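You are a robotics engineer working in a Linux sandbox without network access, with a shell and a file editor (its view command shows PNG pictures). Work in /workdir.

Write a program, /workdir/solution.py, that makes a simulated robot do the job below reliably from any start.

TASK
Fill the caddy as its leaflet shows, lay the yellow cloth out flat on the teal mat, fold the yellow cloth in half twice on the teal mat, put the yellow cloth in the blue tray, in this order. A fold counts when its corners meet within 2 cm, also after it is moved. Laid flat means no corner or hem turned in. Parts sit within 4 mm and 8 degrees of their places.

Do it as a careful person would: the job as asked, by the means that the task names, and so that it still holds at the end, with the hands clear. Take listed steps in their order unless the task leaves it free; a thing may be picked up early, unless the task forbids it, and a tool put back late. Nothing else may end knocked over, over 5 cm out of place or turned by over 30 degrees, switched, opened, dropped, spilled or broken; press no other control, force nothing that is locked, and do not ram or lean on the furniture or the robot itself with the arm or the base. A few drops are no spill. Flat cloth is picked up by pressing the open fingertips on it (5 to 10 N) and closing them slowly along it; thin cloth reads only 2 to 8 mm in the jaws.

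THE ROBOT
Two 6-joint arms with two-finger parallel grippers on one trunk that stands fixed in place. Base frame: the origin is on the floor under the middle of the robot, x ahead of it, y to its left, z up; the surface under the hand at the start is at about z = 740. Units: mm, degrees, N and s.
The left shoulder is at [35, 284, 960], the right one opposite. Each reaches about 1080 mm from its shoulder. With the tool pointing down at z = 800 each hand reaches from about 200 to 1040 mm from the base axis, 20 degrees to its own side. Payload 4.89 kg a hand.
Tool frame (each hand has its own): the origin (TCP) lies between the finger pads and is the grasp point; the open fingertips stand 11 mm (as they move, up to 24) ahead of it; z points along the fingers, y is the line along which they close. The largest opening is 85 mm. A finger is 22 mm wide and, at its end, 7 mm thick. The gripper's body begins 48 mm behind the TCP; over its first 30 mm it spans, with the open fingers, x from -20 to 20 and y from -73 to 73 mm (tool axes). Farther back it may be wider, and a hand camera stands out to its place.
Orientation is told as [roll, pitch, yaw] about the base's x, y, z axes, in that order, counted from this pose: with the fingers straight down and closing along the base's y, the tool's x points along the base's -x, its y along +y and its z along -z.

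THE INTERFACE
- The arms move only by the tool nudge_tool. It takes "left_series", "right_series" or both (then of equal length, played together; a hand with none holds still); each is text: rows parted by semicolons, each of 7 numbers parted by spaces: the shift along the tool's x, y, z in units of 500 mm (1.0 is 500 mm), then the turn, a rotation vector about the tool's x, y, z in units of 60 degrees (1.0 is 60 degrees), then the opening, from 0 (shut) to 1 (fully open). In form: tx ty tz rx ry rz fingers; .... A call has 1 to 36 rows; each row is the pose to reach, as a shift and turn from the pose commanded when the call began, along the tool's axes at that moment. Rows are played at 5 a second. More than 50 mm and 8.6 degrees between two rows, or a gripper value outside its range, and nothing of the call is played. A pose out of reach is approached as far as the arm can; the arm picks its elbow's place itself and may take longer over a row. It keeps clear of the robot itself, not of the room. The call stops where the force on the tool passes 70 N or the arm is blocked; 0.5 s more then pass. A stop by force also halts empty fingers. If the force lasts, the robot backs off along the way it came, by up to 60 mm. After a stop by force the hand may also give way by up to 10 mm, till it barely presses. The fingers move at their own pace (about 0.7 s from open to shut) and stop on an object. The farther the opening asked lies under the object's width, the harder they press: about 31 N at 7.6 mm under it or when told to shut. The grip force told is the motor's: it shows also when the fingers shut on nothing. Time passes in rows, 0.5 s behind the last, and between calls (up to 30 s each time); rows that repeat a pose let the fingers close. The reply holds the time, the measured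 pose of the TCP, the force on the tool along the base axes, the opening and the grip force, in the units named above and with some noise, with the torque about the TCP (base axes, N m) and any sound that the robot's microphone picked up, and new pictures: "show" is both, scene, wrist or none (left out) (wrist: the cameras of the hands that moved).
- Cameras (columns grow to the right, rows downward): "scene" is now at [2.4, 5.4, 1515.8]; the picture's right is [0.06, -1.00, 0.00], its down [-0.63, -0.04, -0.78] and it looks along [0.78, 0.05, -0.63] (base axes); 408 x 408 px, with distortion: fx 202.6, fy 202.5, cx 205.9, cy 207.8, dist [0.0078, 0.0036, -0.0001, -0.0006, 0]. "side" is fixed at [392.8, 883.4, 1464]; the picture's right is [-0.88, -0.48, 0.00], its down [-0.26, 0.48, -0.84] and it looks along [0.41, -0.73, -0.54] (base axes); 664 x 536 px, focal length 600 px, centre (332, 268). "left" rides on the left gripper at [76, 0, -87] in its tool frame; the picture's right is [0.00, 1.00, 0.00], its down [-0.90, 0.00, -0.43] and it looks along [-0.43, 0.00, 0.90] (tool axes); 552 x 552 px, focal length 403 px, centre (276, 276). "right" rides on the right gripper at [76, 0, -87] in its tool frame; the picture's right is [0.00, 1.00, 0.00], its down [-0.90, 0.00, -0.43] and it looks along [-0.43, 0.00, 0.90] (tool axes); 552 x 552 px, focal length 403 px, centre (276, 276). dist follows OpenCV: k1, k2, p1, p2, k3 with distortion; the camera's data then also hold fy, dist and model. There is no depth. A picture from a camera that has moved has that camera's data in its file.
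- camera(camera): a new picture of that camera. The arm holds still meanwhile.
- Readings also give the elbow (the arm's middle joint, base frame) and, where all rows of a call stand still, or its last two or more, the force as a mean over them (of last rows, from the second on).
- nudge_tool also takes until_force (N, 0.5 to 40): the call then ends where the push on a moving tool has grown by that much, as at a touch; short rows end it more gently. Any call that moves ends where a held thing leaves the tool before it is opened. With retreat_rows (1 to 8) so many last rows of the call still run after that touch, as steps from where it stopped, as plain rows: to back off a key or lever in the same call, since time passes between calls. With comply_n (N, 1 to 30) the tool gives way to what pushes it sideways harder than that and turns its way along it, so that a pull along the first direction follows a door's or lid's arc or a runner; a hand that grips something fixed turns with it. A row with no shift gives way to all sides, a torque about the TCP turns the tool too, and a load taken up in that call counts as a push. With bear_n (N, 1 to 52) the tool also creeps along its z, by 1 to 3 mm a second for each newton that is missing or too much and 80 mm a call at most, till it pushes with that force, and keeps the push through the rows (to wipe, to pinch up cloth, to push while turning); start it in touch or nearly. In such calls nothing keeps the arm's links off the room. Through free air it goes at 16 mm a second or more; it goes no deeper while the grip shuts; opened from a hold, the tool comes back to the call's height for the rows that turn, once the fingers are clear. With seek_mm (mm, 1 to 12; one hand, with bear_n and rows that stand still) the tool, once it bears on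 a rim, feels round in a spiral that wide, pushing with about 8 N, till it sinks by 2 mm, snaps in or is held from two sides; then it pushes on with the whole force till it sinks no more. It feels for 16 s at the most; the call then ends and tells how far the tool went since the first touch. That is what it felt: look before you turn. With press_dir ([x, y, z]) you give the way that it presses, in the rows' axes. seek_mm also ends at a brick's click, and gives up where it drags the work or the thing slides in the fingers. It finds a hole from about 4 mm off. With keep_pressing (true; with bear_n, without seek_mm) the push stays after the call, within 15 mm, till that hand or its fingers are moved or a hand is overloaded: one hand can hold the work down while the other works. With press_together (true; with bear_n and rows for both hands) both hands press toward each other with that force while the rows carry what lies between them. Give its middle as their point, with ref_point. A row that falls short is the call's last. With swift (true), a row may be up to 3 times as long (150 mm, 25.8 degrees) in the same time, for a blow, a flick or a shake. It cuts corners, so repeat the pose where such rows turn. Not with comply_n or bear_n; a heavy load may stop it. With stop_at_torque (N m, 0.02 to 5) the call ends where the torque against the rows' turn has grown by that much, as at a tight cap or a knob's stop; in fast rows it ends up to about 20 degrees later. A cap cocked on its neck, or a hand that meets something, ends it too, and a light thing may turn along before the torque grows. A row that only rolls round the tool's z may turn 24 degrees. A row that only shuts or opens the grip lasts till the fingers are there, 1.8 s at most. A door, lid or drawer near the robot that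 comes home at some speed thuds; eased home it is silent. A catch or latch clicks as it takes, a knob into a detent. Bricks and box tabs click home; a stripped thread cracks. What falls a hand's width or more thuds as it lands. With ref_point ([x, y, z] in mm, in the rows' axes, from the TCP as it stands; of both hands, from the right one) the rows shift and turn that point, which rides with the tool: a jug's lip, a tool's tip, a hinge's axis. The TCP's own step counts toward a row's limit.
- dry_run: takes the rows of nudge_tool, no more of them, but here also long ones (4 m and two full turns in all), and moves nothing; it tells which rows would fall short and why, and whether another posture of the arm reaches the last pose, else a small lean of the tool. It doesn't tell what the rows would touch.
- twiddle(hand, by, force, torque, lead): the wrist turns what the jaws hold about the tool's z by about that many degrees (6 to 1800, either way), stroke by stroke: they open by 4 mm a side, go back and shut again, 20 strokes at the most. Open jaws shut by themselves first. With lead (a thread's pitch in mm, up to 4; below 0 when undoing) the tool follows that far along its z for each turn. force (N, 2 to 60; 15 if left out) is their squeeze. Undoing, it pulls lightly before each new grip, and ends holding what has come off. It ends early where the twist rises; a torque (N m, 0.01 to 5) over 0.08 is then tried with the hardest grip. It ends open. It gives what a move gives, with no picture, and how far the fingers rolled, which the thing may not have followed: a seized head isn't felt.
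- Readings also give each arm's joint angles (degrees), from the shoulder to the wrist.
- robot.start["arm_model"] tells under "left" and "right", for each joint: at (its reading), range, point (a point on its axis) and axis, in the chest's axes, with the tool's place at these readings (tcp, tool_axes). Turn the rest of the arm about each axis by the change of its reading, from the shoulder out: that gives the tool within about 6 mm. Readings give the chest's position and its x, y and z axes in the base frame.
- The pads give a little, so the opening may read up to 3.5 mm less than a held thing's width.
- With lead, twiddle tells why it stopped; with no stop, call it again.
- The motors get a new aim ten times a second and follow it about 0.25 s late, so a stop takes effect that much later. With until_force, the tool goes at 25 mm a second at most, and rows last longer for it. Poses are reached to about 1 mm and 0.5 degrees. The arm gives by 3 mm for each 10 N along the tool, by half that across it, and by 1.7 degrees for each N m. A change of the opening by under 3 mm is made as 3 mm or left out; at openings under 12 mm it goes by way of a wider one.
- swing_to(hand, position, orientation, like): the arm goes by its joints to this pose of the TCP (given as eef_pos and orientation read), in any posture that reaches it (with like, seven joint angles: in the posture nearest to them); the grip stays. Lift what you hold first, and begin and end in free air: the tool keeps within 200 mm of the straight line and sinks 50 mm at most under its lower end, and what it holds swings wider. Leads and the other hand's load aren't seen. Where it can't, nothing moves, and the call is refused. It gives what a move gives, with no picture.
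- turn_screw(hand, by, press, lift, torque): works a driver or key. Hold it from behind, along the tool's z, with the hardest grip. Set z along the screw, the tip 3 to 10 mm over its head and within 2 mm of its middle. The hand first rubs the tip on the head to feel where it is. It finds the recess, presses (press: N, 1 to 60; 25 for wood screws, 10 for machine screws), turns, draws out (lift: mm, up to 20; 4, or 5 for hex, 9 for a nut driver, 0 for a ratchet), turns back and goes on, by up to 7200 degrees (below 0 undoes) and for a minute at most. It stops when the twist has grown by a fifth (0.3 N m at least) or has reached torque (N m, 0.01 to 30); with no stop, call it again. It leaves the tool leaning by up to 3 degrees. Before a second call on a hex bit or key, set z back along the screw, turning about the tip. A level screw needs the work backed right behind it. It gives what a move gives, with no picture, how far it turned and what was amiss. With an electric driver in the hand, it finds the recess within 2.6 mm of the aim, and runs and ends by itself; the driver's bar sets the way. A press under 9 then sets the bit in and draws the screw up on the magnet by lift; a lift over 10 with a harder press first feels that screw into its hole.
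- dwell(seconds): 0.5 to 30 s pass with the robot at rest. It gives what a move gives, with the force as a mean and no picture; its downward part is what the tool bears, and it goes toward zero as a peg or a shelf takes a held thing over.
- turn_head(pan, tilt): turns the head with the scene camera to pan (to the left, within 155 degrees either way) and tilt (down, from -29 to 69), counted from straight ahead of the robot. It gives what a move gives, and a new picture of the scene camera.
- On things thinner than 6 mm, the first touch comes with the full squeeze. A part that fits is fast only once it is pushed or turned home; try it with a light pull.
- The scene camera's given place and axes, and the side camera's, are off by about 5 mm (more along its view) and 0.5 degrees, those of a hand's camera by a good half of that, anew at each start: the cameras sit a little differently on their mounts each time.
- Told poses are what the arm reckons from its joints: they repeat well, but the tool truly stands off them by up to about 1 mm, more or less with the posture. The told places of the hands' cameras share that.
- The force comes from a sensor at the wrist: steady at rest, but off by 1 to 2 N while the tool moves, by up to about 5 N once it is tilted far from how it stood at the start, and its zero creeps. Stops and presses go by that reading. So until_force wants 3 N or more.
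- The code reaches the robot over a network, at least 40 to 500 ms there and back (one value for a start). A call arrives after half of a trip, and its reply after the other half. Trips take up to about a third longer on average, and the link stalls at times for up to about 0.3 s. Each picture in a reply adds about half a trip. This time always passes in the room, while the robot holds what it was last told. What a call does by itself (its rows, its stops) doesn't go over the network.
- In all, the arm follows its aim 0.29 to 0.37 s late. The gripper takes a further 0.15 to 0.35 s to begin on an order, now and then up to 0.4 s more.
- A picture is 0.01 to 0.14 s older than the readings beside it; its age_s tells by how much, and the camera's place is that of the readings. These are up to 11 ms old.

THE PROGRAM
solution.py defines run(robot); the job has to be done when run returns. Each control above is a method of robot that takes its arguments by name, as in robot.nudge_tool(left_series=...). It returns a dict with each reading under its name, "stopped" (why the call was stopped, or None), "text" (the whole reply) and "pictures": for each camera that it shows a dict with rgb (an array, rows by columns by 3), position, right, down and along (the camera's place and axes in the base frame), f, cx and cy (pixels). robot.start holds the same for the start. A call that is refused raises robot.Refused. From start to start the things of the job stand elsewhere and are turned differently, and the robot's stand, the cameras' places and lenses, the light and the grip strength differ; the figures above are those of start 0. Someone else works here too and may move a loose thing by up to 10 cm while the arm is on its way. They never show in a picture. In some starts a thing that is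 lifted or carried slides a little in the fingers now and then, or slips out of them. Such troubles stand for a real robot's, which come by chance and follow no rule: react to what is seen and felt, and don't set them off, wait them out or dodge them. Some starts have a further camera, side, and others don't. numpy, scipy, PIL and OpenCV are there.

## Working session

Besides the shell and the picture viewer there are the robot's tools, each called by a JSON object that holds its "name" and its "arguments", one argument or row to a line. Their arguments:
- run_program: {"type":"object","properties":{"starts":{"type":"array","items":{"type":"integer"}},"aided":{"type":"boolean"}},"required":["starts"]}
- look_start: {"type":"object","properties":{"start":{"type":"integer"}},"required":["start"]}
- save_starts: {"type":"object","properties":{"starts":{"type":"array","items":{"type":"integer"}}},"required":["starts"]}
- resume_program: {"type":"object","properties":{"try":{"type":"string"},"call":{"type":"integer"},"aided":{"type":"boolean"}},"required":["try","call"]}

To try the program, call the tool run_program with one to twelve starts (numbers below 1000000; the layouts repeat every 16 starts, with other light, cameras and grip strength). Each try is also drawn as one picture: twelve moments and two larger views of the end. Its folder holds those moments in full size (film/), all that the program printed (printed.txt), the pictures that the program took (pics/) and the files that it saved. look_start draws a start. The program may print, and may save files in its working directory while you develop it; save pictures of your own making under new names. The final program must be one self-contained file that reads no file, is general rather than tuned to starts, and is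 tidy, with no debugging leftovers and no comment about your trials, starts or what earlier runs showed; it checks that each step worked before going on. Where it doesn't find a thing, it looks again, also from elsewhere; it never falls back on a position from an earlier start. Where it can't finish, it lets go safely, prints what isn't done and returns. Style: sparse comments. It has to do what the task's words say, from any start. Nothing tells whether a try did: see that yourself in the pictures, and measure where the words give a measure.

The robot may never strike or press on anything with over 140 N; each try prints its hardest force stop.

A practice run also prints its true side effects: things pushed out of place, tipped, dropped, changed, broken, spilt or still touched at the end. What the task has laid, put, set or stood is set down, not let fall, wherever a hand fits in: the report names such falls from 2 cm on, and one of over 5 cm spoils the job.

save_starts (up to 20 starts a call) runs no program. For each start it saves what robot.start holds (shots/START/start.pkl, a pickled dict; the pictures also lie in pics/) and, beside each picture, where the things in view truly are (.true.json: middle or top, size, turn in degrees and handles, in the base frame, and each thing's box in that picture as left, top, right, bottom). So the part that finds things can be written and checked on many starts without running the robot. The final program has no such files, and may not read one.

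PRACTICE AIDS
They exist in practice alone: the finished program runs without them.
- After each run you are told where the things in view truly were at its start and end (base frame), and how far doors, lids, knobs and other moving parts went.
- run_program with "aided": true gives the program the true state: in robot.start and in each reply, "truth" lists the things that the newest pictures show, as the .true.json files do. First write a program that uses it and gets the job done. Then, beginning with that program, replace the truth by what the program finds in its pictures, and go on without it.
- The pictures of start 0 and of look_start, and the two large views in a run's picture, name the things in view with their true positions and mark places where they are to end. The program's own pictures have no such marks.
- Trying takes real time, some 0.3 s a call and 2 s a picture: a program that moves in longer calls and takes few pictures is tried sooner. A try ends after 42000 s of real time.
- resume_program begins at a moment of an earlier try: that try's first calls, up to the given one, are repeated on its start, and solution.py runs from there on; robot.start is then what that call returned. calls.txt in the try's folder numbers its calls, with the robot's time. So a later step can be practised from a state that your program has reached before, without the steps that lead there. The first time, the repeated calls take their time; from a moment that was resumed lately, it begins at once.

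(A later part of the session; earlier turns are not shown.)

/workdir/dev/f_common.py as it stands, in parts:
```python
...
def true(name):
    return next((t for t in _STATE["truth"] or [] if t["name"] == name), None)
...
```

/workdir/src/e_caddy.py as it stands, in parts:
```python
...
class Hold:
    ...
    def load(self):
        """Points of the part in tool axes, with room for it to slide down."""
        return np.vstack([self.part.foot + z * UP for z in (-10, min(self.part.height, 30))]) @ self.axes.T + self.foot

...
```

```bash
cd /workdir && cat src/b_view.py dev/util.py dev/sh.py dev/lg.sh dev/build.sh dev/f_fill.py dev/odd.py
```

```text
# ---------------------------------------------------------------- the gripper's shape

WIDE = 85.0
CAMERA = np.array([76.0, 0.0, -87.0])
CAMERA_TILT = 25.5
CAMERA_AXES = turn([0, 1, 0], -CAMERA_TILT) @ spin(90.0)


def tip_ahead(gap):
    """How far the fingertips stand ahead of the TCP."""
    return 24.4 - 57 * (1 - np.sqrt(1 - ((gap / 2 - 5) / 58.5) ** 2))


def gripper_blocks(gap):
    """Corner points, in tool axes, of the convex pieces of the fingers and the body."""
    tip, face = tip_ahead(gap), gap / 2
    pad = [(11, face, tip), (11, face + 7, tip), (11, face, tip - 38), (11, face + 14, tip - 38)]
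    link = [(14, face - 1, tip - 39), (14, face + 16, tip - 30), (19, face + 27, tip - 56),
            (19, 0.45 * face + 54, -80), (19, 5, -90)]
    body = [(20, -2, -50), (20, 30, -50), (34, -2, -84), (20, 36, -84)]
    return [np.array([(x * sx, y * sy, z) for x, y, z in piece for sx in (-1, 1)], float)
            for piece in (pad, link, body) for sy in (-1, 1)]


# ---------------------------------------------------------------- pictures

HUES = {"teal": (178, 18, 0.35), "blue": (215, 16, 0.4), "purple": (296, 22, 0.4),
        "pink": (344, 18, 0.22), "wood": (31, 13, 0.38), "yellow": (50, 13, 0.45)}


def ramp(value, low, high):
    return np.clip((value - low) / (high - low), 0.0, 1.0)


def white_gains(picture):
    """Gains that turn the table top a neutral light grey."""
    pixels = np.asarray(picture["rgb"], float).reshape(-1, 3)
    plain = pixels[(np.ptp(pixels, axis=1) < 0.2 * pixels.max(1)) & (pixels.max(1) > 125)]
    return 200.0 / np.median(plain, 0) if len(plain) > 500 else np.ones(3)


class View:
    """A picture with its camera. mount corrects the told place: a turn in degrees, then a shift."""

    def __init__(self, picture, gains=(1, 1, 1), mount=None, gap=None):
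        self.rgb = np.asarray(picture["rgb"], np.float32) * np.asarray(gains, np.float32)
        u, _, v = np.linalg.svd(np.column_stack([picture[k] for k in ("right", "down", "along")]))
        self.told_axes, self.told_place = u @ v, np.array(picture["position"], float)
        self.focal = np.array([picture["f"], picture.get("fy", picture["f"])])
        self.centre = np.array([picture["cx"], picture["cy"]]) - 0.5
        self.remount(np.zeros(6) if mount is None else mount)
        self.smooth = cv2.GaussianBlur(self.rgb, (0, 0), 0.8)
        self.clear = np.ones(self.rgb.shape[:2], np.float32)
        self.maps = {}
        if gap is not None:
            for block in gripper_blocks(gap):
                pixels = self.project((block - CAMERA) @ CAMERA_AXES @ self.told_axes.T + self.told_place)
                cv2.fillConvexPoly(self.clear, cv2.convexHull(pixels.astype(np.int32)), 0)
            self.clear = cv2.erode(self.clear, np.ones((25, 25) if mount is None else (9, 9)))

    def remount(self, mount):
        self.place = self.told_place + self.told_axes @ mount[3:]
        self.axes = self.told_axes @ Rotation.from_rotvec(mount[:3], degrees=True).as_matrix()

    def project(self, points):
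        local = (np.asarray(points, float) - self.place) @ self.axes
        return local[..., :2] / np.maximum(local[..., 2:], 1.0) * self.focal + self.centre

    def rays(self, pixels):
        flat = (np.asarray(pixels, float) - self.centre) / self.focal
        return np.concatenate([flat, np.ones_like(flat[..., :1])], -1) @ self.axes.T

    def on_plane(self, pixels, z):
        rays = self.rays(pixels)
        return self.place + rays * (z - self.place[2]) / np.minimum(rays[..., 2:], -1e-3)

    def sample(self, image, pixels):
        grid = np.clip(np.asarray(pixels, np.float32), -1e4, 1e4)
        if grid.ndim == 2:
            return self.sample(image, grid[None])[0]
        return cv2.remap(image, grid, None, cv2.INTER_LINEAR)

    def colour(self, name):
        """How much each pixel is of this colour, from 0 to 1."""
        if not self.maps:
            hue, saturation, value = cv2.split(cv2.cvtColor(self.smooth / 255, cv2.COLOR_RGB2HSV))
            for key, (middle, width, least) in HUES.items():
                self.maps[key] = (ramp(np.abs(wrap(hue - middle)), width + 4, width - 4)
                                  * ramp(saturation, least - 0.06, least + 0.06) * ramp(value, 0.1, 0.18))
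            plain = ramp(saturation, 0.26, 0.18)
            self.maps["white"] = plain * ramp(value, 0.52, 0.64)
            self.maps["pale"] = ramp(saturation, 0.34, 0.22) * ramp(value, 0.2, 0.3)
            self.maps["grey"] = plain * ramp(value, 0.6, 0.5)
            self.maps["shade"] = self.maps["pale"] * ramp(value, 0.72, 0.55)
            self.maps["black"] = ramp(value, 0.36, 0.27) * ramp(saturation, 0.6, 0.4)
            slope = np.hypot(*np.gradient(cv2.GaussianBlur(self.smooth[..., :2].mean(2), (0, 0), 0.8)))
            self.maps["edge"] = ramp(cv2.dilate(slope, np.ones((3, 3))), 1.5, 6.0)
        return self.maps[name]

    def shows(self, name, points):
        """The mean of a colour over those of the points that are in sight, and their share."""
        pixels = self.project(points)
        seen = self.sample(self.clear, pixels) > 0.9
        return float(self.sample(self.colour(name), pixels)[seen].mean()) if seen.any() else 0.0, seen.mean()


# ---------------------------------------------------------------- fitting known shapes

X, Y, Z, YAW, TILT_X, TILT_Y = np.eye(6)


def outline(points, change, foot=None):
    """An edge, anticlockwise from above, with the colour change to its outer side and the foot of its wall."""
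    along = np.roll(points, -1, 0) - np.roll(points, 1, 0)
    along /= np.linalg.norm(along, axis=1, keepdims=True)
    return np.hstack([points, points if foot is None else foot, along, np.tile(unit(change), (len(points), 1))])


def facing(edge, angle, within):
    """The stretch of an edge that lies toward this angle from the thing's middle."""
    return edge[np.abs(wrap(np.degrees(np.arctan2(edge[:, 1], edge[:, 0])) - angle)) <= within]


class Shape:
    """A thing's looks: patches (colour, weight, points at one height) to find it by, outlines to measure it by."""

    def __init__(self, patches, outlines, period=None, cell=2.0):
        self.patches, self.cell = patches, cell
        self.top, self.foot, self.along, self.change = np.hsplit(np.vstack(outlines), 4)
        self.yaws = np.arange(0.0, period, 5.0) if period else [0.0]
        self.free = [X, Y, YAW] if period else [X, Y]

    def candidates(self, views, centre, span, allowed=None, count=3):
        """The places where the patches match best, each with a score of up to 1."""
        cell = self.cell
        margin = int(max(np.linalg.norm(p[:, :2], axis=1).max() for _, _, p in self.patches) / cell) + 2
        steps = np.arange(-int(span / cell) - margin, int(span / cell) + margin + 1) * cell
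        ground = np.stack(np.meshgrid(centre[0] + steps, centre[1] + steps), -1)
        layers = []
        for name, weight, points in self.patches:
            places = np.dstack([ground, np.full(ground.shape[:2], centre[2] + points[0, 2])])
            pixels = [view.project(places) for view in views]
            total = sum(v.sample(v.colour(name) * v.clear, p) for v, p in zip(views, pixels))
            seen = sum(v.sample(v.clear, p) for v, p in zip(views, pixels))
            layers.append((weight * (total + 0.003) / (seen + 0.01)).astype(np.float32))
        ground = ground[margin:-margin, margin:-margin]
        best, best_yaw = np.full(ground.shape[:2], -9.0), np.zeros(ground.shape[:2])
        for yaw in self.yaws:
            score = 0.0
            for layer, (_, _, points) in zip(layers, self.patches):
                kernel = np.zeros((2 * margin + 1,) * 2, np.float32)
                spots = np.rint((points @ spin(yaw).T)[:, :2] / cell).astype(int) + margin
                np.add.at(kernel, (spots[:, 1], spots[:, 0]), 1 / len(spots))
                score = score + cv2.matchTemplate(layer, kernel, cv2.TM_CCORR)
            best_yaw[score > best] = yaw
            best = np.maximum(best, score)
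        if allowed is not None:
            best[~allowed(ground)] = -9.0
        for _ in range(count):
            k = np.unravel_index(np.argmax(best), best.shape)
            yield stand(ground[k], centre[2], best_yaw[k]), best[k] / sum(w for _, w, _ in self.patches if w > 0)
            best[np.linalg.norm(ground - ground[k], axis=2) < 6 * cell] = -9.0

    def measure(self, view, where, reach):
        """Finds each outline point's edge in the picture, at most reach pixels from where it is expected."""
        top = view.project(placed(self.top, where))
        along = view.project(placed(self.top + self.along, where)) - top
        normals = along[:, ::-1] * [-1, 1] / np.maximum(np.linalg.norm(along, axis=1, keepdims=True), 1e-6)
        wall_seen = ((view.project(placed(self.foot, where)) - top) * normals).sum(1) > 0
        points = np.where(wall_seen[:, None], self.foot, self.top)
        pixels = view.project(placed(points, where))
        steps = np.arange(-reach - 1, reach + 1.1, 0.5)
        lines = pixels[:, None] + steps[:, None] * normals[:, None]
        colours = view.sample(view.smooth, lines)
        rise = colours[:, 2:] - colours[:, :-2]
        slope = np.where(self.change.any(1)[:, None], np.einsum("nkc,nc->nk", rise, self.change),
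                         np.linalg.norm(rise, axis=2))
        peaks = (slope[:, 1:-1] >= slope[:, :-2]) & (slope[:, 1:-1] > slope[:, 2:])
        k = np.argmax(slope[:, 1:-1] * peaks * (1 - 0.5 * (steps[2:-2] / reach) ** 2), 1) + 1
        n = np.arange(len(k))
        before, peak, after = slope[n, k - 1], slope[n, k], slope[n, k + 1]
        offset = steps[k + 1] + 0.25 * np.clip((before - after) / np.minimum(before - 2 * peak + after, -1e-6), -1, 1)
        seen = view.sample(view.clear, lines).min(1) > 0.9
        weights = seen * peaks[n, k - 1] * ramp(peak, 3.0, 25.0)
        return points, pixels + offset[:, None] * normals, normals, weights, seen, offset

    @staticmethod
    def errors(view, where, measured):
        points, spots, normals, weights = measured[:4]
        return ((view.project(placed(points, where)) - spots) * normals).sum(1) * np.sqrt(weights)

    def support(self, view, where):
        """The share of the outline in sight that lies on a clear edge, and the share that is in sight."""
        weights, seen, offset = self.measure(view, where, 3)[3:]
        return float(((np.abs(offset) < 1.5) & (weights > 0.1)).sum() / max(seen.sum(), 1)), float(seen.mean())

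    def fit(self, views, where, free=None, reaches=(9, 5, 3, 2), firm=0.03):
        """Moves the shape along the free directions onto its edges; firm holds it to where it was."""
        free = np.array(self.free if free is None else free)
        step = np.zeros(len(free))
        for reach in reaches:
            measured = [self.measure(view, where + step @ free, reach) for view in views]

            def errors(x):
                e = np.concatenate([self.errors(v, where + x @ free, m) for v, m in zip(views, measured)]) * 4 / reach
                return np.r_[np.sign(e) * np.sqrt(np.log1p(e * e)) * reach / 4, firm * x]

            step = least_squares(errors, step, ftol=1e-4).x
        return where + step @ free

    def calibrate(self, views, where, height_doubt):
        """How a hand's camera sits on its mount, from several views of this thing; also where the thing is."""
        doubt = np.array([0.4, 0.4, 0.4, 3.0, 3.0, 3.0, height_doubt])
        measured = [self.measure(v, self.fit([v], where, [X, Y, Z, YAW], (14, 9, 5, 3)), 3) for v in views]

        def errors(x):
            for view in views:
                view.remount(x[:6])
            own = [self.errors(view, stand(x[6:8], x[8], x[9]), m) for view, m in zip(views, measured)]
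            return np.concatenate(own + [2.0 * np.r_[x[:6], x[8] - where[2]] / doubt])

        x = least_squares(errors, np.r_[np.zeros(6), where[:4]], loss="soft_l1", f_scale=1.5).x
        errors(x)
        return x[:6], stand(x[6:8], x[8], x[9])


# ---------------------------------------------------------------- the things of the job

DARKER, LIGHTER, ANY = (-1, -1, -1), (1, 1, 1), (0, 0, 0)
MAT_SIDE, MAT_HEIGHT, TRAY_SIDE, TRAY_FLOOR, TRAY_RIM, CADDY_FLOOR = 380.0, 2.0, 220.0, 4.0, 22.0, 12.0
SIDES = {"pink": -1, "white": 1}
RINGS = {"pot": (86.0, -47.0, 20.5, 24.9, 21.0), "cup": (78.0, 42.0, 23.3, 27.7, 24.0), "rod": (24.0, 50.0, 4.9, 9.3, 44.0)}
MOULD_SEAT = (0.0, -47.0)


def ring_points(colour):
    return np.vstack([circle((inner + outer) / 2, 22, 30, (SIDES[colour] * x, y))
                      for x, y, inner, outer, _ in (RINGS["pot"], RINGS["cup"])])


def well(x):
    a = np.arange(30) * 2 * np.pi / 30
    return np.c_[x + 13.0 * np.cos(a) * (1 + 0.19 * np.sin(a)), 16.0 * np.sin(a) - 0.5, np.full(30, 16.0)]


def pot_shape(colour):
    return Shape([(colour, 1.0, disc(0, 13, 41)), ("black", 1.0, disc(17, 19, 41)), ("black", -1.0, disc(0, 13, 41))],
                 [outline(circle(15.1, 41, 48), DARKER)])


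def cup_shape(colour):
    inside = [("pink", 2.0, disc(0, 25, 62)), ("pink", -0.5, disc(32, 35, 62))] if colour == "pink" else [
        ("pale", 1.0, disc(0, 25, 62)), ("shade", 0.5, disc(0, 22, 62)), ("black", -1.0, disc(10, 25, 62)),
        ("shade", -0.3, disc(32, 35, 62))]
    return Shape(inside + [("edge", 1.0, circle(27, 62, 60)), ("edge", -0.4, circle(20, 62, 40))],
                 [outline(circle(27.8, 62, 64), ANY, circle(22.0, 0.5, 64)),
                  outline(circle(26.2, 62, 64), LIGHTER)])


MAT = Shape([("teal", 1.0, sheet_of(360, 360, 0)), ("teal", 1.0, rectangle(366, 366, 0, 30)),
             ("teal", -1.0, rectangle(396, 396, 0, 30))],
            [outline(rectangle(MAT_SIDE, MAT_SIDE, MAT_HEIGHT, 40, 0.02), (1, 0.3, 0.3))], period=90, cell=5.0)
TRAY = Shape([("blue", 1.0, sheet_of(200, 200, TRAY_RIM)), ("blue", 1.0, rectangle(208, 208, TRAY_RIM, 20)),
              ("blue", -1.0, rectangle(244, 244, TRAY_RIM, 20))],
             [outline(rectangle(TRAY_SIDE, TRAY_SIDE, TRAY_RIM - 1, 20, 0.1), (1, 0.3, -0.8),
                      rectangle(TRAY_SIDE - 2, TRAY_SIDE - 2, 1, 20, 0.1))], period=90, cell=4.0)
CADDY = Shape([("grey", 1.0, rectangle(218, 158, CADDY_FLOOR, 20)), ("grey", 1.0, sheet_of(200, 20, CADDY_FLOOR)),
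               ("grey", -1.0, rectangle(250, 190, CADDY_FLOOR, 20)), ("pink", 1.0, ring_points("pink")),
               ("white", 0.5, ring_points("white")), ("purple", 1.0, oblong(109, 53, 14, centre=MOULD_SEAT))],
              [outline(circle(r, z, 36 if r > 10 else 16, (side * x, y)), change) for side in (-1, 1)
               for x, y, inner, outer, z in RINGS.values() for r, change in ((inner, LIGHTER), (outer, DARKER))],
              period=360, cell=2.5)
BLOCK = Shape([("wood", 1.0, sheet_of(92, 42, 35)), ("wood", -0.7, rectangle(116, 66, 35, 14))],
              [outline(rectangle(100, 50, 35, 20, 0.06), (0, 0.5, 1), rectangle(100, 50, 0, 20, 0.06))], period=180)
MOULD = Shape([("purple", 1.0, sheet_of(90, 36, 16)), ("purple", -0.7, oblong(116, 61, 16))],
              [outline(oblong(100.5, 45.2, 16, 72), (-1, 1, -0.2), oblong(102, 47, 1, 72))], period=180)
WELLS = Shape([], [outline(well(x), (1, 0, 1)) for x in (-31, 0, 31)])



def held_shape(kind, gap):
    """A part as the hand's camera sees it from the part's -x side."""
    if kind == "mould":
        rim = outline(oblong(101.7, 45.2, 15, 240), ANY, oblong(103.4, 47, 0, 240))
        edges = [outline(well(x) - 0.5 * UP, (1, 0, 1)) for x in (-31, 0, 31)] + [facing(rim, a, 12) for a in (0, 180)]
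    elif kind == "pot":
        edges = [outline(circle(15.1, 41, 40), DARKER), facing(outline(circle(21, 29.5, 60), LIGHTER), 180, 60),
                 facing(outline(circle(20, 0, 90), DARKER), 180, 50)]
    elif kind == "cup":
        squeezed = np.array([1.0, 1.0, 1.0]) + (55 - gap) * np.array([0.002, -0.012, 0.0])
        edges = [facing(outline(circle(26.3, 62, 90) * squeezed, LIGHTER), 180, 36),
                 facing(outline(circle(21.7, 0, 120) * squeezed, DARKER), 180, 44)]
    else:
        side = np.outer(np.arange(0, 30, 3), UP)
        edges = [facing(outline(circle(4.3, 0, 48), DARKER), 180, 50),
                 outline(side[::-1] + (0, 4.5, 0), DARKER)[1:-1], outline(side - (0, 4.5, 0), DARKER)[1:-1]]
    return Shape([], edges)


def ring_shape(kind):
    """The side of a ring that a part above it leaves in sight."""
    _, _, inner, outer, top = RINGS[kind]
    within, top = (180 if kind == "rod" else 70), top - CADDY_FLOOR
    return Shape([], [facing(outline(circle(inner, top, 72), LIGHTER), 180, within),
                      facing(outline(circle(outer, top, 72), DARKER), 180, within)])
import json,glob,numpy as np,cv2
from PIL import Image
def pic(path):
    d=json.load(open(path[:-4]+'.json')); d={k:(np.array(v,float) if isinstance(v,list) else v) for k,v in d.items()}
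    d['rgb']=np.array(Image.open(path).convert('RGB')); return d
def truth(s):
    T={}
    for f in glob.glob(f'/workdir/shots/{s}/pics/*.true.json'):
        for t in json.load(open(f))['things']: T[t['name']]=t
    return T
def sheet(ims,cols,out='/workdir/out/m.png',scale=1,labels=None):
    ims=[np.array(Image.open(i).convert('RGB')) if isinstance(i,str) else i for i in ims]
    ims=[np.dstack([i]*3) if i.ndim==2 else i for i in ims]
    ims=[cv2.resize(np.ascontiguousarray(i).astype(np.uint8),None,fx=scale,fy=scale,interpolation=cv2.INTER_AREA if scale<1 else cv2.INTER_CUBIC) for i in ims]
    h=max(i.shape[0] for i in ims);w=max(i.shape[1] for i in ims)
    S=np.zeros((h*((len(ims)-1)//cols+1),w*cols,3),np.uint8)
    for k,i in enumerate(ims):
        if labels: cv2.putText(i,str(labels[k]),(4,16),0,.5,(255,0,0),2)
        S[k//cols*h:k//cols*h+i.shape[0],k%cols*w:k%cols*w+i.shape[1]]=i
    Image.fromarray(S).save(out)
def load():
    ns={}
    for f in sorted(glob.glob('/workdir/src/[a-z]_*.py')): exec(compile(open(f).read(),f,'exec'),ns)
    return ns
def draw(view,pts,im=None,col=(0,255,0),k=1):
    if im is None: im=cv2.resize(view.rgb.astype(np.uint8),None,fx=k,fy=k,interpolation=cv2.INTER_CUBIC)
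    for u,v in view.project(pts):
        if abs(u)<1e4 and abs(v)<1e4: cv2.circle(im,(int(((u+.5)*k-.5)*16),int(((v+.5)*k-.5)*16)),16,col,-1,cv2.LINE_AA,4)
    return im
import sys,os; sys.path.insert(0,'/workdir/dev')
from util import *
# sh.py RUN [cols scale]: the run's pictures, side views cropped to the mat
d=sorted(glob.glob(f'/workdir/runs/{sys.argv[1]}*'))[0]; a=sys.argv[2:]
fs=[f for f in sorted(glob.glob(d+'/pics/*.png'),key=lambda f:int(os.path.basename(f).split('_')[0])) if not os.path.basename(f).startswith('000')]
if len(a)>2: fs=eval(f'fs[{a[2]}]') if ':' in a[2] else [fs[int(i)] for i in a[2].split(',')]
ims=[np.array(Image.open(f).convert('RGB')) for f in fs]
ims=[cv2.resize(i[150:400,220:470] if 'side' in f else i,(552,552),interpolation=cv2.INTER_CUBIC) for f,i in zip(fs,ims)]
sheet(ims,int(a[0]) if a else 6,scale=float(a[1]) if len(a)>1 else .55,labels=[os.path.basename(f)[:-4] for f in fs])
#!/bin/bash
cat /workdir/runs/$1*/log.txt | sed 's/array//g; s/np.float64//g; s/d01,12,23,30,02,13/d/; s/\([0-9]\.[0-9][0-9]\)[0-9]*/\1/g; s/  */ /g' | cut -c1-${2:-240}
#!/bin/bash
# build.sh [footer]  : joins src/*.py and an optional development footer into solution.py
cd /workdir; cat src/[a-z]_*.py $@ > solution.py; python3 -m py_compile solution.py && wc -l solution.py
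def run(robot):
    try:
        bench = Bench(Spy(robot))
        views = bench.survey()
        note(bench.rig.mounts, bench.mat, bench.caddy, bench.tray)
        Filler(bench).run(views)
        bench.park("left")
        note("DONE")
    except Exception:
        note(_tb.format_exc()); print(_tb.format_exc()[-300:])
import sys,glob,re
for d in sorted(glob.glob(f'/workdir/runs/{sys.argv[1]}_*')):
    print('==',d[-8:]); L=open(d+'/log.txt').read().split('\n'); part=''
    for l in L:
        w=l.split(']',1)[-1].split()
        if not w: continue
        nums=[float(x) for x in re.findall(r'-?\d+\.\d*',l.split(']',1)[-1])]
        if w[0]=='bring': part=' '.join(w[1:6]); odd=w[4]=='False' or w[3]=='right'
        else: odd=(w[0]=='seen' and max(map(abs,nums[:2]))>5) or (w[0]=='hold' and (nums[0]<.6 or max(map(abs,nums[3:7]))>2.5)) or (w[0]=='down' and abs(nums[2])>2.5) or w[0]=='seek' or (w[0]=='confirm' and (nums[0]<.7 or (len(nums)>2 and max(map(abs,nums[1:3]))>1.5))) or w[0] in('stopped','LOST','CADDY','DONE') or 'left the tool' in l or 'Error' in l or 'Trouble' in l
        if odd: print('  ',part,'|',l[:110])
```

```bash
cd /workdir && ls runs; python3 - <<'E'
import json,glob
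for s in range(16):
    T={}
    for f in glob.glob(f"shots/{s}/pics/*.true.json"):
        T.update({t["name"]: t for t in json.load(open(f))["things"]})
    c=T["yellow cloth"]
    if s==0: print(c)
    print(s, T["teal mat"]["top"], T["blue tray"]["centre"], c["centre"], c.get("size"), c["lies_open"], c["top_z"], [[int(v) for v in p] for p in c["own_corners"]])
E
nproc; free -g; python3 -c "import mujoco; print(mujoco.__version__)"
```

```text
002_start11
003_start0
004_start0
004_start11
004_start6
005_start0
006_start0
007_start0
008_start0
009_start0
010_start0
011_start0
012_start0
013_start0
014_start0
015_start0
016_start0
017_start1
017_start2
017_start3
017_start4
018_start10
018_start11
018_start12
018_start13
018_start14
018_start15
018_start2
018_start5
018_start6
018_start7
018_start8
018_start9
019_start0
020_start0
021_start0
022_start0
023_start0
024_start0
025_start0
026_start0
027_start0
{'name': 'yellow cloth', 'centre': [979.0, -329.0, 760.0], 'corners': [[946.0, -191.0, 741.0], [910.0, -360.0, 743.0], [994.0, -433.0, 750.0], [1038.0, -255.0, 741.0]], 'top_z': 799.0, 'own_corners': [[910.0, -360.0, 743.0], [994.0, -433.0, 750.0], [1000.0, -312.0, 784.0], [946.0, -191.0, 741.0]], 'lies_open': 0.27}
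0 [820.0, 0.0, 742.0] [730.0, -335.0, 751.0] [979.0, -329.0, 760.0] None 0.27 799.0 [[910, -360, 743], [994, -433, 750], [1000, -312, 784], [946, -191, 741]]
1 [820.0, 100.0, 742.0] [730.0, -235.0, 751.0] [964.0, -273.0, 759.0] None 0.28 796.0 [[906, -261, 741], [949, -367, 741], [938, -366, 764], [1051, -158, 741]]
2 [820.0, 0.0, 742.0] [730.0, -335.0, 751.0] [958.0, -337.0, 766.0] None 0.22 818.0 [[901, -353, 746], [967, -440, 749], [917, -349, 783], [956, -204, 741]]
3 [820.0, 150.0, 742.0] [730.0, -185.0, 751.0] [959.0, -214.0, 761.0] None 0.3 798.0 [[880, -217, 741], [910, -323, 752], [971, -279, 795], [999, -83, 741]]
4 [820.0, 0.0, 742.0] [730.0, -335.0, 751.0] [992.0, -373.0, 761.0] None 0.25 795.0 [[938, -397, 747], [1024, -474, 755], [1074, -416, 786], [963, -240, 741]]
5 [820.0, 100.0, 742.0] [730.0, -235.0, 751.0] [975.0, -199.0, 758.0] None 0.31 801.0 [[913, -185, 741], [937, -309, 741], [969, -299, 741], [1067, -85, 741]]
6 [820.0, 200.0, 742.0] [730.0, -135.0, 751.0] [959.0, -151.0, 762.0] None 0.25 800.0 [[894, -136, 741], [931, -242, 756], [1002, -158, 767], [1000, -22, 741]]
7 [820.0, 100.0, 742.0] [730.0, -235.0, 751.0] [971.0, -245.0, 762.0] None 0.21 810.0 [[905, -247, 753], [953, -346, 748], [910, -248, 756], [1039, -139, 741]]
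8 [820.0, 50.0, 742.0] [730.0, -285.0, 751.0] [955.0, -251.0, 757.0] None 0.31 791.0 [[892, -263, 741], [957, -366, 741], [973, -349, 762], [1005, -122, 742]]
9 [820.0, 100.0, 742.0] [730.0, -235.0, 751.0] [960.0, -227.0, 759.0] None 0.27 799.0 [[908, -252, 744], [992, -316, 742], [963, -274, 775], [976, -96, 741]]
10 [820.0, 0.0, 742.0] [730.0, -335.0, 751.0] [938.0, -380.0, 765.0] None 0.21 800.0 [[866, -401, 742], [942, -492, 746], [889, -453, 769], [926, -274, 741]]
11 [820.0, -200.0, 742.0] [730.0, -535.0, 751.0] [1008.0, -530.0, 767.0] None 0.21 827.0 [[928, -543, 749], [989, -647, 748], [1004, -607, 780], [997, -400, 741]]
12 [820.0, 200.0, 742.0] [730.0, -135.0, 751.0] [1006.0, -96.0, 763.0] None 0.23 814.0 [[933, -108, 741], [1002, -208, 748], [972, -177, 767], [1030, 46, 745]]
13 [820.0, 100.0, 742.0] [730.0, -235.0, 751.0] [985.0, -227.0, 764.0] None 0.2 803.0 [[918, -233, 741], [997, -319, 745], [968, -317, 741], [972, -110, 741]]
14 [820.0, 200.0, 742.0] [730.0, -135.0, 751.0] [996.0, -112.0, 762.0] None 0.21 803.0 [[936, -151, 743], [1026, -217, 753], [964, -186, 774], [970, 19, 748]]
15 [820.0, 200.0, 742.0] [730.0, -135.0, 751.0] [981.0, -69.0, 762.0] None 0.21 805.0 [[916, -93, 746], [994, -179, 744], [926, -133, 783], [1003, 41, 743]]
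2
               total        used        free      shared  buff/cache   available
Mem:               3           0           3           0           0           3
Swap:              0           0           0
3.10.0
```

```bash
cd /workdir && ls runs/015_start0 && for r in 013 014 015 016 020 022 024 025 026; do echo == $r; dev/lg.sh $r 170 | grep -v -E "level|shut|touch" | head -14; done
```

```text
calls.txt
film
film.png
log.txt
pics
printed.txt
solution.py
truth.jsonl
== 013
[2 545s 151r] unpinch left [21.4 21.6 -2.3 -0. -0.1 -0.1] [ 0.2 0. -0.4] 59.5
[4 547s 164r] ([[670, 137, 743], [930, 132, 743], [911, -117, 743], [680, -128, 762]], 0.89, 762.0, {})
[6 551s 186r] unpinch right [ 21.2 -21.2 -2. 0.1 0. 0. ] [-0.3 0.3 0.1] 60.5
[8 553s 192r] ([[672, 135, 743], [932, 133, 743], [936, -131, 743], [681, -129, 762]], 0.92, 762.0, {})
[12 562s 201r] ([[672, 135, 743], [932, 133, 743], [936, -131, 743], [681, -129, 762]], 0.92, 762.0, {})
[17 583s 277r] pinch left 0.7 gap 3.7 [ 0.8 -0.8 7. ] [ 1.2 0.2 2.96 -0.2 0.1 0.3 ]
[20 592s 340r] pinch right 1.6 gap 2.0 [0.3 1.8 6.5] [ 1. 0.4 3.76 0. 0.3 -0.2 ]
[21 592s 342r] pinched ([[708, 146, 743], [918, 141, 743], [919, -135, 743], [702, -121, 762]], 0.78, 774.0, {}) [2.0, 2.0]
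[23 596s 372r] up ([[793, 146, 803], [795, 131, 779], [809, -140, 791], [772, -117, 792]], 0.12, 923.0, {}) [2.0, 2.0]
[23 596s 372r] [-0.3 -0.6 -0.9]
[25 599s 391r] back ([[670, 146, 799], [670, 131, 776], [682, -141, 790], [649, -115, 791]], 0.11, 922.0, {}) [2.0, 2.0]
[27 602s 409r] graze ([[739, 142, 749], [722, 111, 743], [754, -142, 745], [699, -109, 759]], 0.19, 873.0, {}) [2.0, 2.0]
[29 605s 437r] down ([[757, 142, 745], [740, 124, 751], [768, -142, 744], [756, -126, 764]], 0.42, 780.0, {}) [2.0, 2.0]
[35 617s 465r] ([[756, 138, 745], [738, 123, 751], [767, -142, 744], [755, -128, 764]], 0.47, 771.0, {})
== 014
[5 499s 35r] ([[628, 82, 743], [904, 129, 743], [905, -158, 743], [660, -106, 743]], 0.8, 770.0, {}) [56.4, 85.3]
[8 510s 65r] pinch left 0.5 gap 2.4 31.0 [0.6 0.1 6.3] [ 0.47 -0.25 4.89 -0.03 0.3 0. ]
[9 512s 75r] None 2.4
[15 518s 100r] ([[648, 103, 743], [907, 136, 743], [925, -139, 743], [679, -82, 743]], 0.78, 770.0, {}) [59.5, 85.3]
[18 525s 106r] pinch left 58.7 gap 0.0 24.2 [ 0.2 -0.2 -0.3] [-6.45 61.19 40.76 16.14 0.3 0.3 ]
[19 527s 108r] None 0.0
[25 532s 115r] ([[648, 103, 743], [907, 136, 743], [925, -139, 743], [679, -82, 743]], 0.78, 770.0, {}) [60.9, 85.3]
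[28 542s 142r] pinch left 1.0 gap 2.0 31.4 [-1.7 0.2 7.7] [1.64 0. 2.31 0.36 0.4 0.2 ]
[29 544s 154r] None 2.0
[35 550s 194r] ([[669, 131, 743], [904, 145, 743], [920, -129, 743], [675, -57, 743]], 0.73, 770.0, {}) [60.5, 85.3]
[38 560s 221r] pinch left 0.9 gap 2.7 26.0 [0.1 0.7 5.6] [ 1.77 -0.3 3.06 0.09 -0. 0.2 ]
[39 562s 236r] None 2.4
[45 568s 266r] ([[680, 145, 743], [888, 147, 743], [919, -125, 743], [673, -45, 743]], 0.7, 771.0, {}) [59.8, 85.3]
[48 579s 318r] pinch left 0.8 gap 2.0 6.5 [-1.2 -0.1 7. ] [ 0.74 -0.32 2.96 0.15 0.2 0.3 ]
== 015
[3 546s 18r] ([[670, 137, 743], [929, 132, 743], [929, -128, 743], [678, -128, 762]], 0.92, 762.0, {}) [56.1, 56.1]
[6 553s 32r] spread left [15.68 15.58 -8.96 -0. 0.2 -0.5 ] [-1. -0.8 7.6] 76.5
[9 555s 37r] ([[670, 137, 743], [944, 148, 743], [930, -129, 743], [678, -128, 762]], 0.94, 762.0, {})
[12 562s 55r] spread right [ 15.28 -15.48 -8.56 -0.3 0.2 0.6 ] [-2.7 1.2 10. ] 77.2
[15 563s 60r] ([[670, 137, 743], [944, 148, 743], [944, -140, 743], [678, -128, 762]], 0.94, 762.0, {})
[19 576s 85r] spread right [-14.68 -15.48 -3.97 0. -0.3 0. ] [0.1 1.1 3.3] 60.9
[22 578s 90r] ([[650, 117, 743], [922, 127, 744], [927, -161, 743], [651, -155, 762]], 0.97, 762.0, {})
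[24 583s 95r] ([[650, 117, 743], [922, 127, 744], [927, -161, 743], [651, -155, 762]], 0.97, 762.0, {})
== 016
[1 0s 96r] ([[650, 117, 743], [922, 127, 744], [927, -161, 743], [651, -155, 762]], 0.97, 762.0, {}) [85.3, 85.3]
[5 594s 124r] [-0.7 -0.1 10.6]
[6 594s 126r] pressed ([[650, 117, 743], [922, 127, 744], [927, -161, 743], [640, -167, 742]], 0.97, 754.0, {}) [85.3, 0.0]
[9 596s 131r] ([[650, 117, 743], [922, 127, 744], [927, -161, 743], [643, -163, 756]], 0.97, 756.0, {}) [85.3, 56.4]
[14 611s 161r] pinch left 0.9 gap 2.7 20.1 [-1.2 -0.9 6.4] [ 1.4 -0.49 4.38 0.21 0.1 0.3 ]
[17 619s 206r] pinch right 1.8 gap 9.9 29.9 [0.3 0.1 6.8] [ 0.5 0.69 5.78 -0.09 -0. -0.1 ]
[18 619s 207r] pinched ([[684, 132, 743], [909, 127, 744], [904, -165, 743], [664, -147, 756]], 0.81, 769.0, {}) [2.0, 9.9]
[20 624s 236r] back ([[676, 155, 793], [673, 139, 764], [707, -146, 779], [658, -110, 755]], 0.12, 905.0, {}) [2.0, 9.9]
[22 628s 265r] down ([[758, 155, 743], [738, 140, 743], [757, -149, 744], [727, -123, 754]], 0.47, 771.0, {}) [2.0, 9.9]
[27 640s 291r] ([[758, 155, 743], [738, 140, 743], [757, -149, 744], [726, -123, 754]], 0.5, 768.0, {})
[30 653s 364r] pinch right 2.1 gap 2.7 7.6 [ 0.3 -0.3 7.3] [0.85 1.05 6.08 0.1 0.2 0.1 ]
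[31 653s 366r] pinched ([[757, 131, 743], [740, 126, 743], [764, -132, 744], [732, -105, 755]], 0.43, 779.0, {}) [85.3, 2.7]
[34 657s 401r] up ([[747, 84, 770], [753, 91, 755], [773, 49, 750], [754, 34, 775]], 0.1, 909.0, {}) [85.3, 2.7]
[37 662s 435r] down ([[747, 63, 743], [762, 73, 743], [767, 13, 746], [779, -13, 743]], 0.22, 782.0, {}) [85.3, 2.7]
== 020
[0 0s 166r] start 639.8 1798823414.21
[1 0s 167r] ([[758, 155, 743], [738, 140, 743], [757, -149, 744], [726, -123, 754]], 0.5, 768.0, {}) [85.3, 84.7]
[12 668s 200r] [-0.1 -0.6 0. ]
[14 670s 203r] ([[741, 153, 743], [722, 137, 743], [758, -150, 744], [726, -125, 754]], 0.51, 767.0, {})
[17 678s 219r] [-0.8 -0.1 0.6]
[19 680s 223r] ([[740, 153, 743], [722, 136, 743], [773, -152, 745], [740, -128, 756]], 0.51, 767.0, {})
[19 680s 223r] end 1798823471.72
== 022
[0 0s 50r] 639.2 [970.8, 181.6, 845.7]
[1 0s 51r] [[683, 164, 743], [962, 162, 743], [962, -116, 743], [676, -127, 749]] 0.94 753.0 d 279 278 286 291 395 407 [56.4, 56.1]
[11 660s 123r] pinched [[715, 131, 742], [962, 162, 743], [961, -116, 743], [707, -95, 742]] 0.88 759.0 d 249 278 255 226 349 362 [0.7, 2.0]
[15 667s 155r] up [[538, -120, 779], [726, -41, 744], [561, -163, 795], [586, -109, 999]] 0.26 1024.0 d 207 211 213 225 51 299 [0.3, 2.0]
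[15 667s 155r] [ 0.5 -0.1 -0.2] [ 0. -0.4 0.1]
[17 671s 177r] out [[634, -131, 747], [742, -42, 745], [780, -217, 741], [826, -108, 815]] 0.39 840.0 d 140 179 140 205 170 128 [0.3, 2.0]
[19 674s 190r] back [[633, -131, 747], [742, -42, 745], [779, -217, 741], [746, -109, 790]] 0.34 814.0 d 141 179 123 123 170 81 [0.3, 2.0]
[21 674s 193r] {'left': ([ 780.89, -80.89, 775. , -135. , 0. , 0. ]), 'right': ([ 817.89, -178.11, 775. , 135. , 0. , 0. ])}
[23 680s 221r] placed [[635, -126, 746], [759, -57, 745], [772, -225, 741], [811, -184, 744]] 0.35 772.0 d 142 169 57 185 169 137 [0.3, 2.0]
[29 690s 279r] unpinched [(([-18.6, 18.8, -9.1]), ([ 0.5, -1.9, 6.1]), 70.7, [-0.16, -0.13, -0.01]), (([-19.3, -18.8, -10.5]), ([0.6, 2. , 5.5]), 71.7, [0.08, -0.07, 0.0]
[35 703s 295r] ([[628, -113, 742], [736, -47, 743], [733, -241, 741], [772, -222, 745]], 0.35, 775.0, {})
[36 703s 296r] fold 1 [[628, -113, 742], [736, -47, 743], [733, -241, 741], [772, -222, 745]] 0.35 775.0 d 127 194 44 181 166 179 [85.3, 85.3]
[39 710s 313r] pressed [((2.03), ([-1.2, -1.1, 8.1]), [0.18, 0.12, 0.03])]
[40 718s 363r] pinched [(([0.55, 0.25, 5.43]), ([-1.5, 1.5, 8. ]), 2.7)]
== 024
[1 0s 1r] [[683, 164, 743], [962, 162, 743], [962, -116, 743], [676, -127, 749]] 0.94 753.0 d 279 278 286 291 395 407 [56.4, 56.1]
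[9 658s 37r] closed left (0.0, 0.8, (9.8)) (0.0, 0.8, (4.2))
[10 658s 38r] Traceback (most recent call last):
 File "solution.py", line 1339, in run
 c = drape(bench, corners(bench))
 File "solution.py", line 1314, in drape
 for h, k in zip(HANDS, (0, 3)): pinch_at(bench, h, c[k] + 58 * toward(U[h]), U[h], Y[h])
 ~~~~~~~~^^^^^^^^^^^^^^^^^^^^^^^^^^^^^^^^^^^^^^^^^^^^^^^^
 File "solution.py", line 1308, in pinch_at
 bench.rig.view(h); raise Trouble("empty")
 ^^^^^^^^^^^^^^^^^^^^^^
<run_path>.Trouble: empty

== 025
[3 655s 30r] 36 36.4 [-1.2 1.8 10.4] [ 0.02 0.09 -0.01] [ 2.3 -2.2 0.8 0. -0.1 -0.3] [689, 159, 742]
[5 657s 36r] 28 27.2 [-1.5 1.1 9.1] [0.01 0.09 0. ] [ 6.1 -5.6 1.6 0. 0. -0.2] [697, 151, 742]
[7 660s 43r] 20 19.7 [-1. 1.4 8. ] [-0.01 0.07 0. ] [ 8.8 -8.3 2.1 0.1 -0.2 -0.1] [703, 145, 742]
[9 662s 50r] 12 11.2 [-0.3 2.3 9.7] [ 0.02 0.1 -0.01] [ 10.9 -10.6 2.1 0.1 -0.1 -0.1] [708, 140, 742]
[11 664s 56r] 0 0.0 [-1.3 1.4 8.9] [0.01 0.09 0.01] [ 16. -16. 1.9 0.1 0.1 -0.3] [718, 129, 742]
[13 666s 60r] 0.0 [692, 157, 743]
[15 668s 62r] 60.5 [692, 157, 743]
== 026
[1 0s 2r] [[683, 164, 743], [962, 162, 743], [962, -116, 743], [676, -127, 749]] 0.94 753.0 d 279 278 286 291 395 407 [56.4, 56.1]
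[10 658s 40r] closed left (2.7, 4.8, (8.3)) (2.4, 3.7, (4.4))
[15 670s 81r] closed right (3.7, 3.8, (10.4)) (2.0, 31.1, (3.8))
[16 670s 82r] pinched [[722, 163, 743], [972, 147, 743], [950, -132, 743], [716, -122, 743]] 0.84 764.0 d 251 280 234 285 373 371 [2.4, 2.0]
[20 677s 111r] up [[584, 146, 992], [600, 131, 758], [594, -149, 775], [583, -138, 990]] 0.13 1020.0 d 235 281 216 284 366 356 [2.4, 2.0]
[20 677s 111r] [ 0.3 0. -0.3] [-0.1 -0.3 -0.3]
[22 681s 131r] out [[825, 147, 805], [621, 132, 744], [637, -147, 744], [822, -139, 804]] 0.71 833.0 d 213 279 195 286 354 343 [2.4, 2.0]
[24 684s 141r] back [[761, 146, 782], [621, 132, 744], [637, -147, 744], [757, -140, 783]] 0.61 810.0 d 146 279 126 286 320 307 [2.4, 2.0]
[26 684s 144r] {'left': ([674.98, 116.42, 775. , -86.72, 0. , 0. ]), 'right': ([ 688.85, -125.35, 775. , 93.28, 0. , 0. ])}
[28 688s 162r] placed [[665, 140, 742], [611, 127, 747], [636, -147, 745], [676, -145, 747]] 0.5 772.0 d 56 275 40 285 288 280 [2.4, 2.0]
[34 697s 206r] unpinched [(([-22.4, -1.4, -7.5]), ([1.9, 0.3, 6.8]), 63.2, [0.07, -0.25, 0.0]), (([-23.5, -0.8, -6.7]), ([1.6, 0.3, 6.5]), 62.9, [-0.05, -0.2, 0.02])] Non
[40 706s 216r] ([[634, 137, 748], [598, 127, 742], [620, -150, 743], [644, -145, 752]], 0.52, 764.0, {})
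[41 706s 216r] fold 1 [[634, 137, 748], [598, 127, 742], [620, -150, 743], [644, -145, 752]] 0.52 764.0 d 38 278 26 282 287 276 [85.3, 84.7]
```

```bash
cd /workdir && python3 dev/sh.py 026 5 0.6
```

```text
(no output)
```

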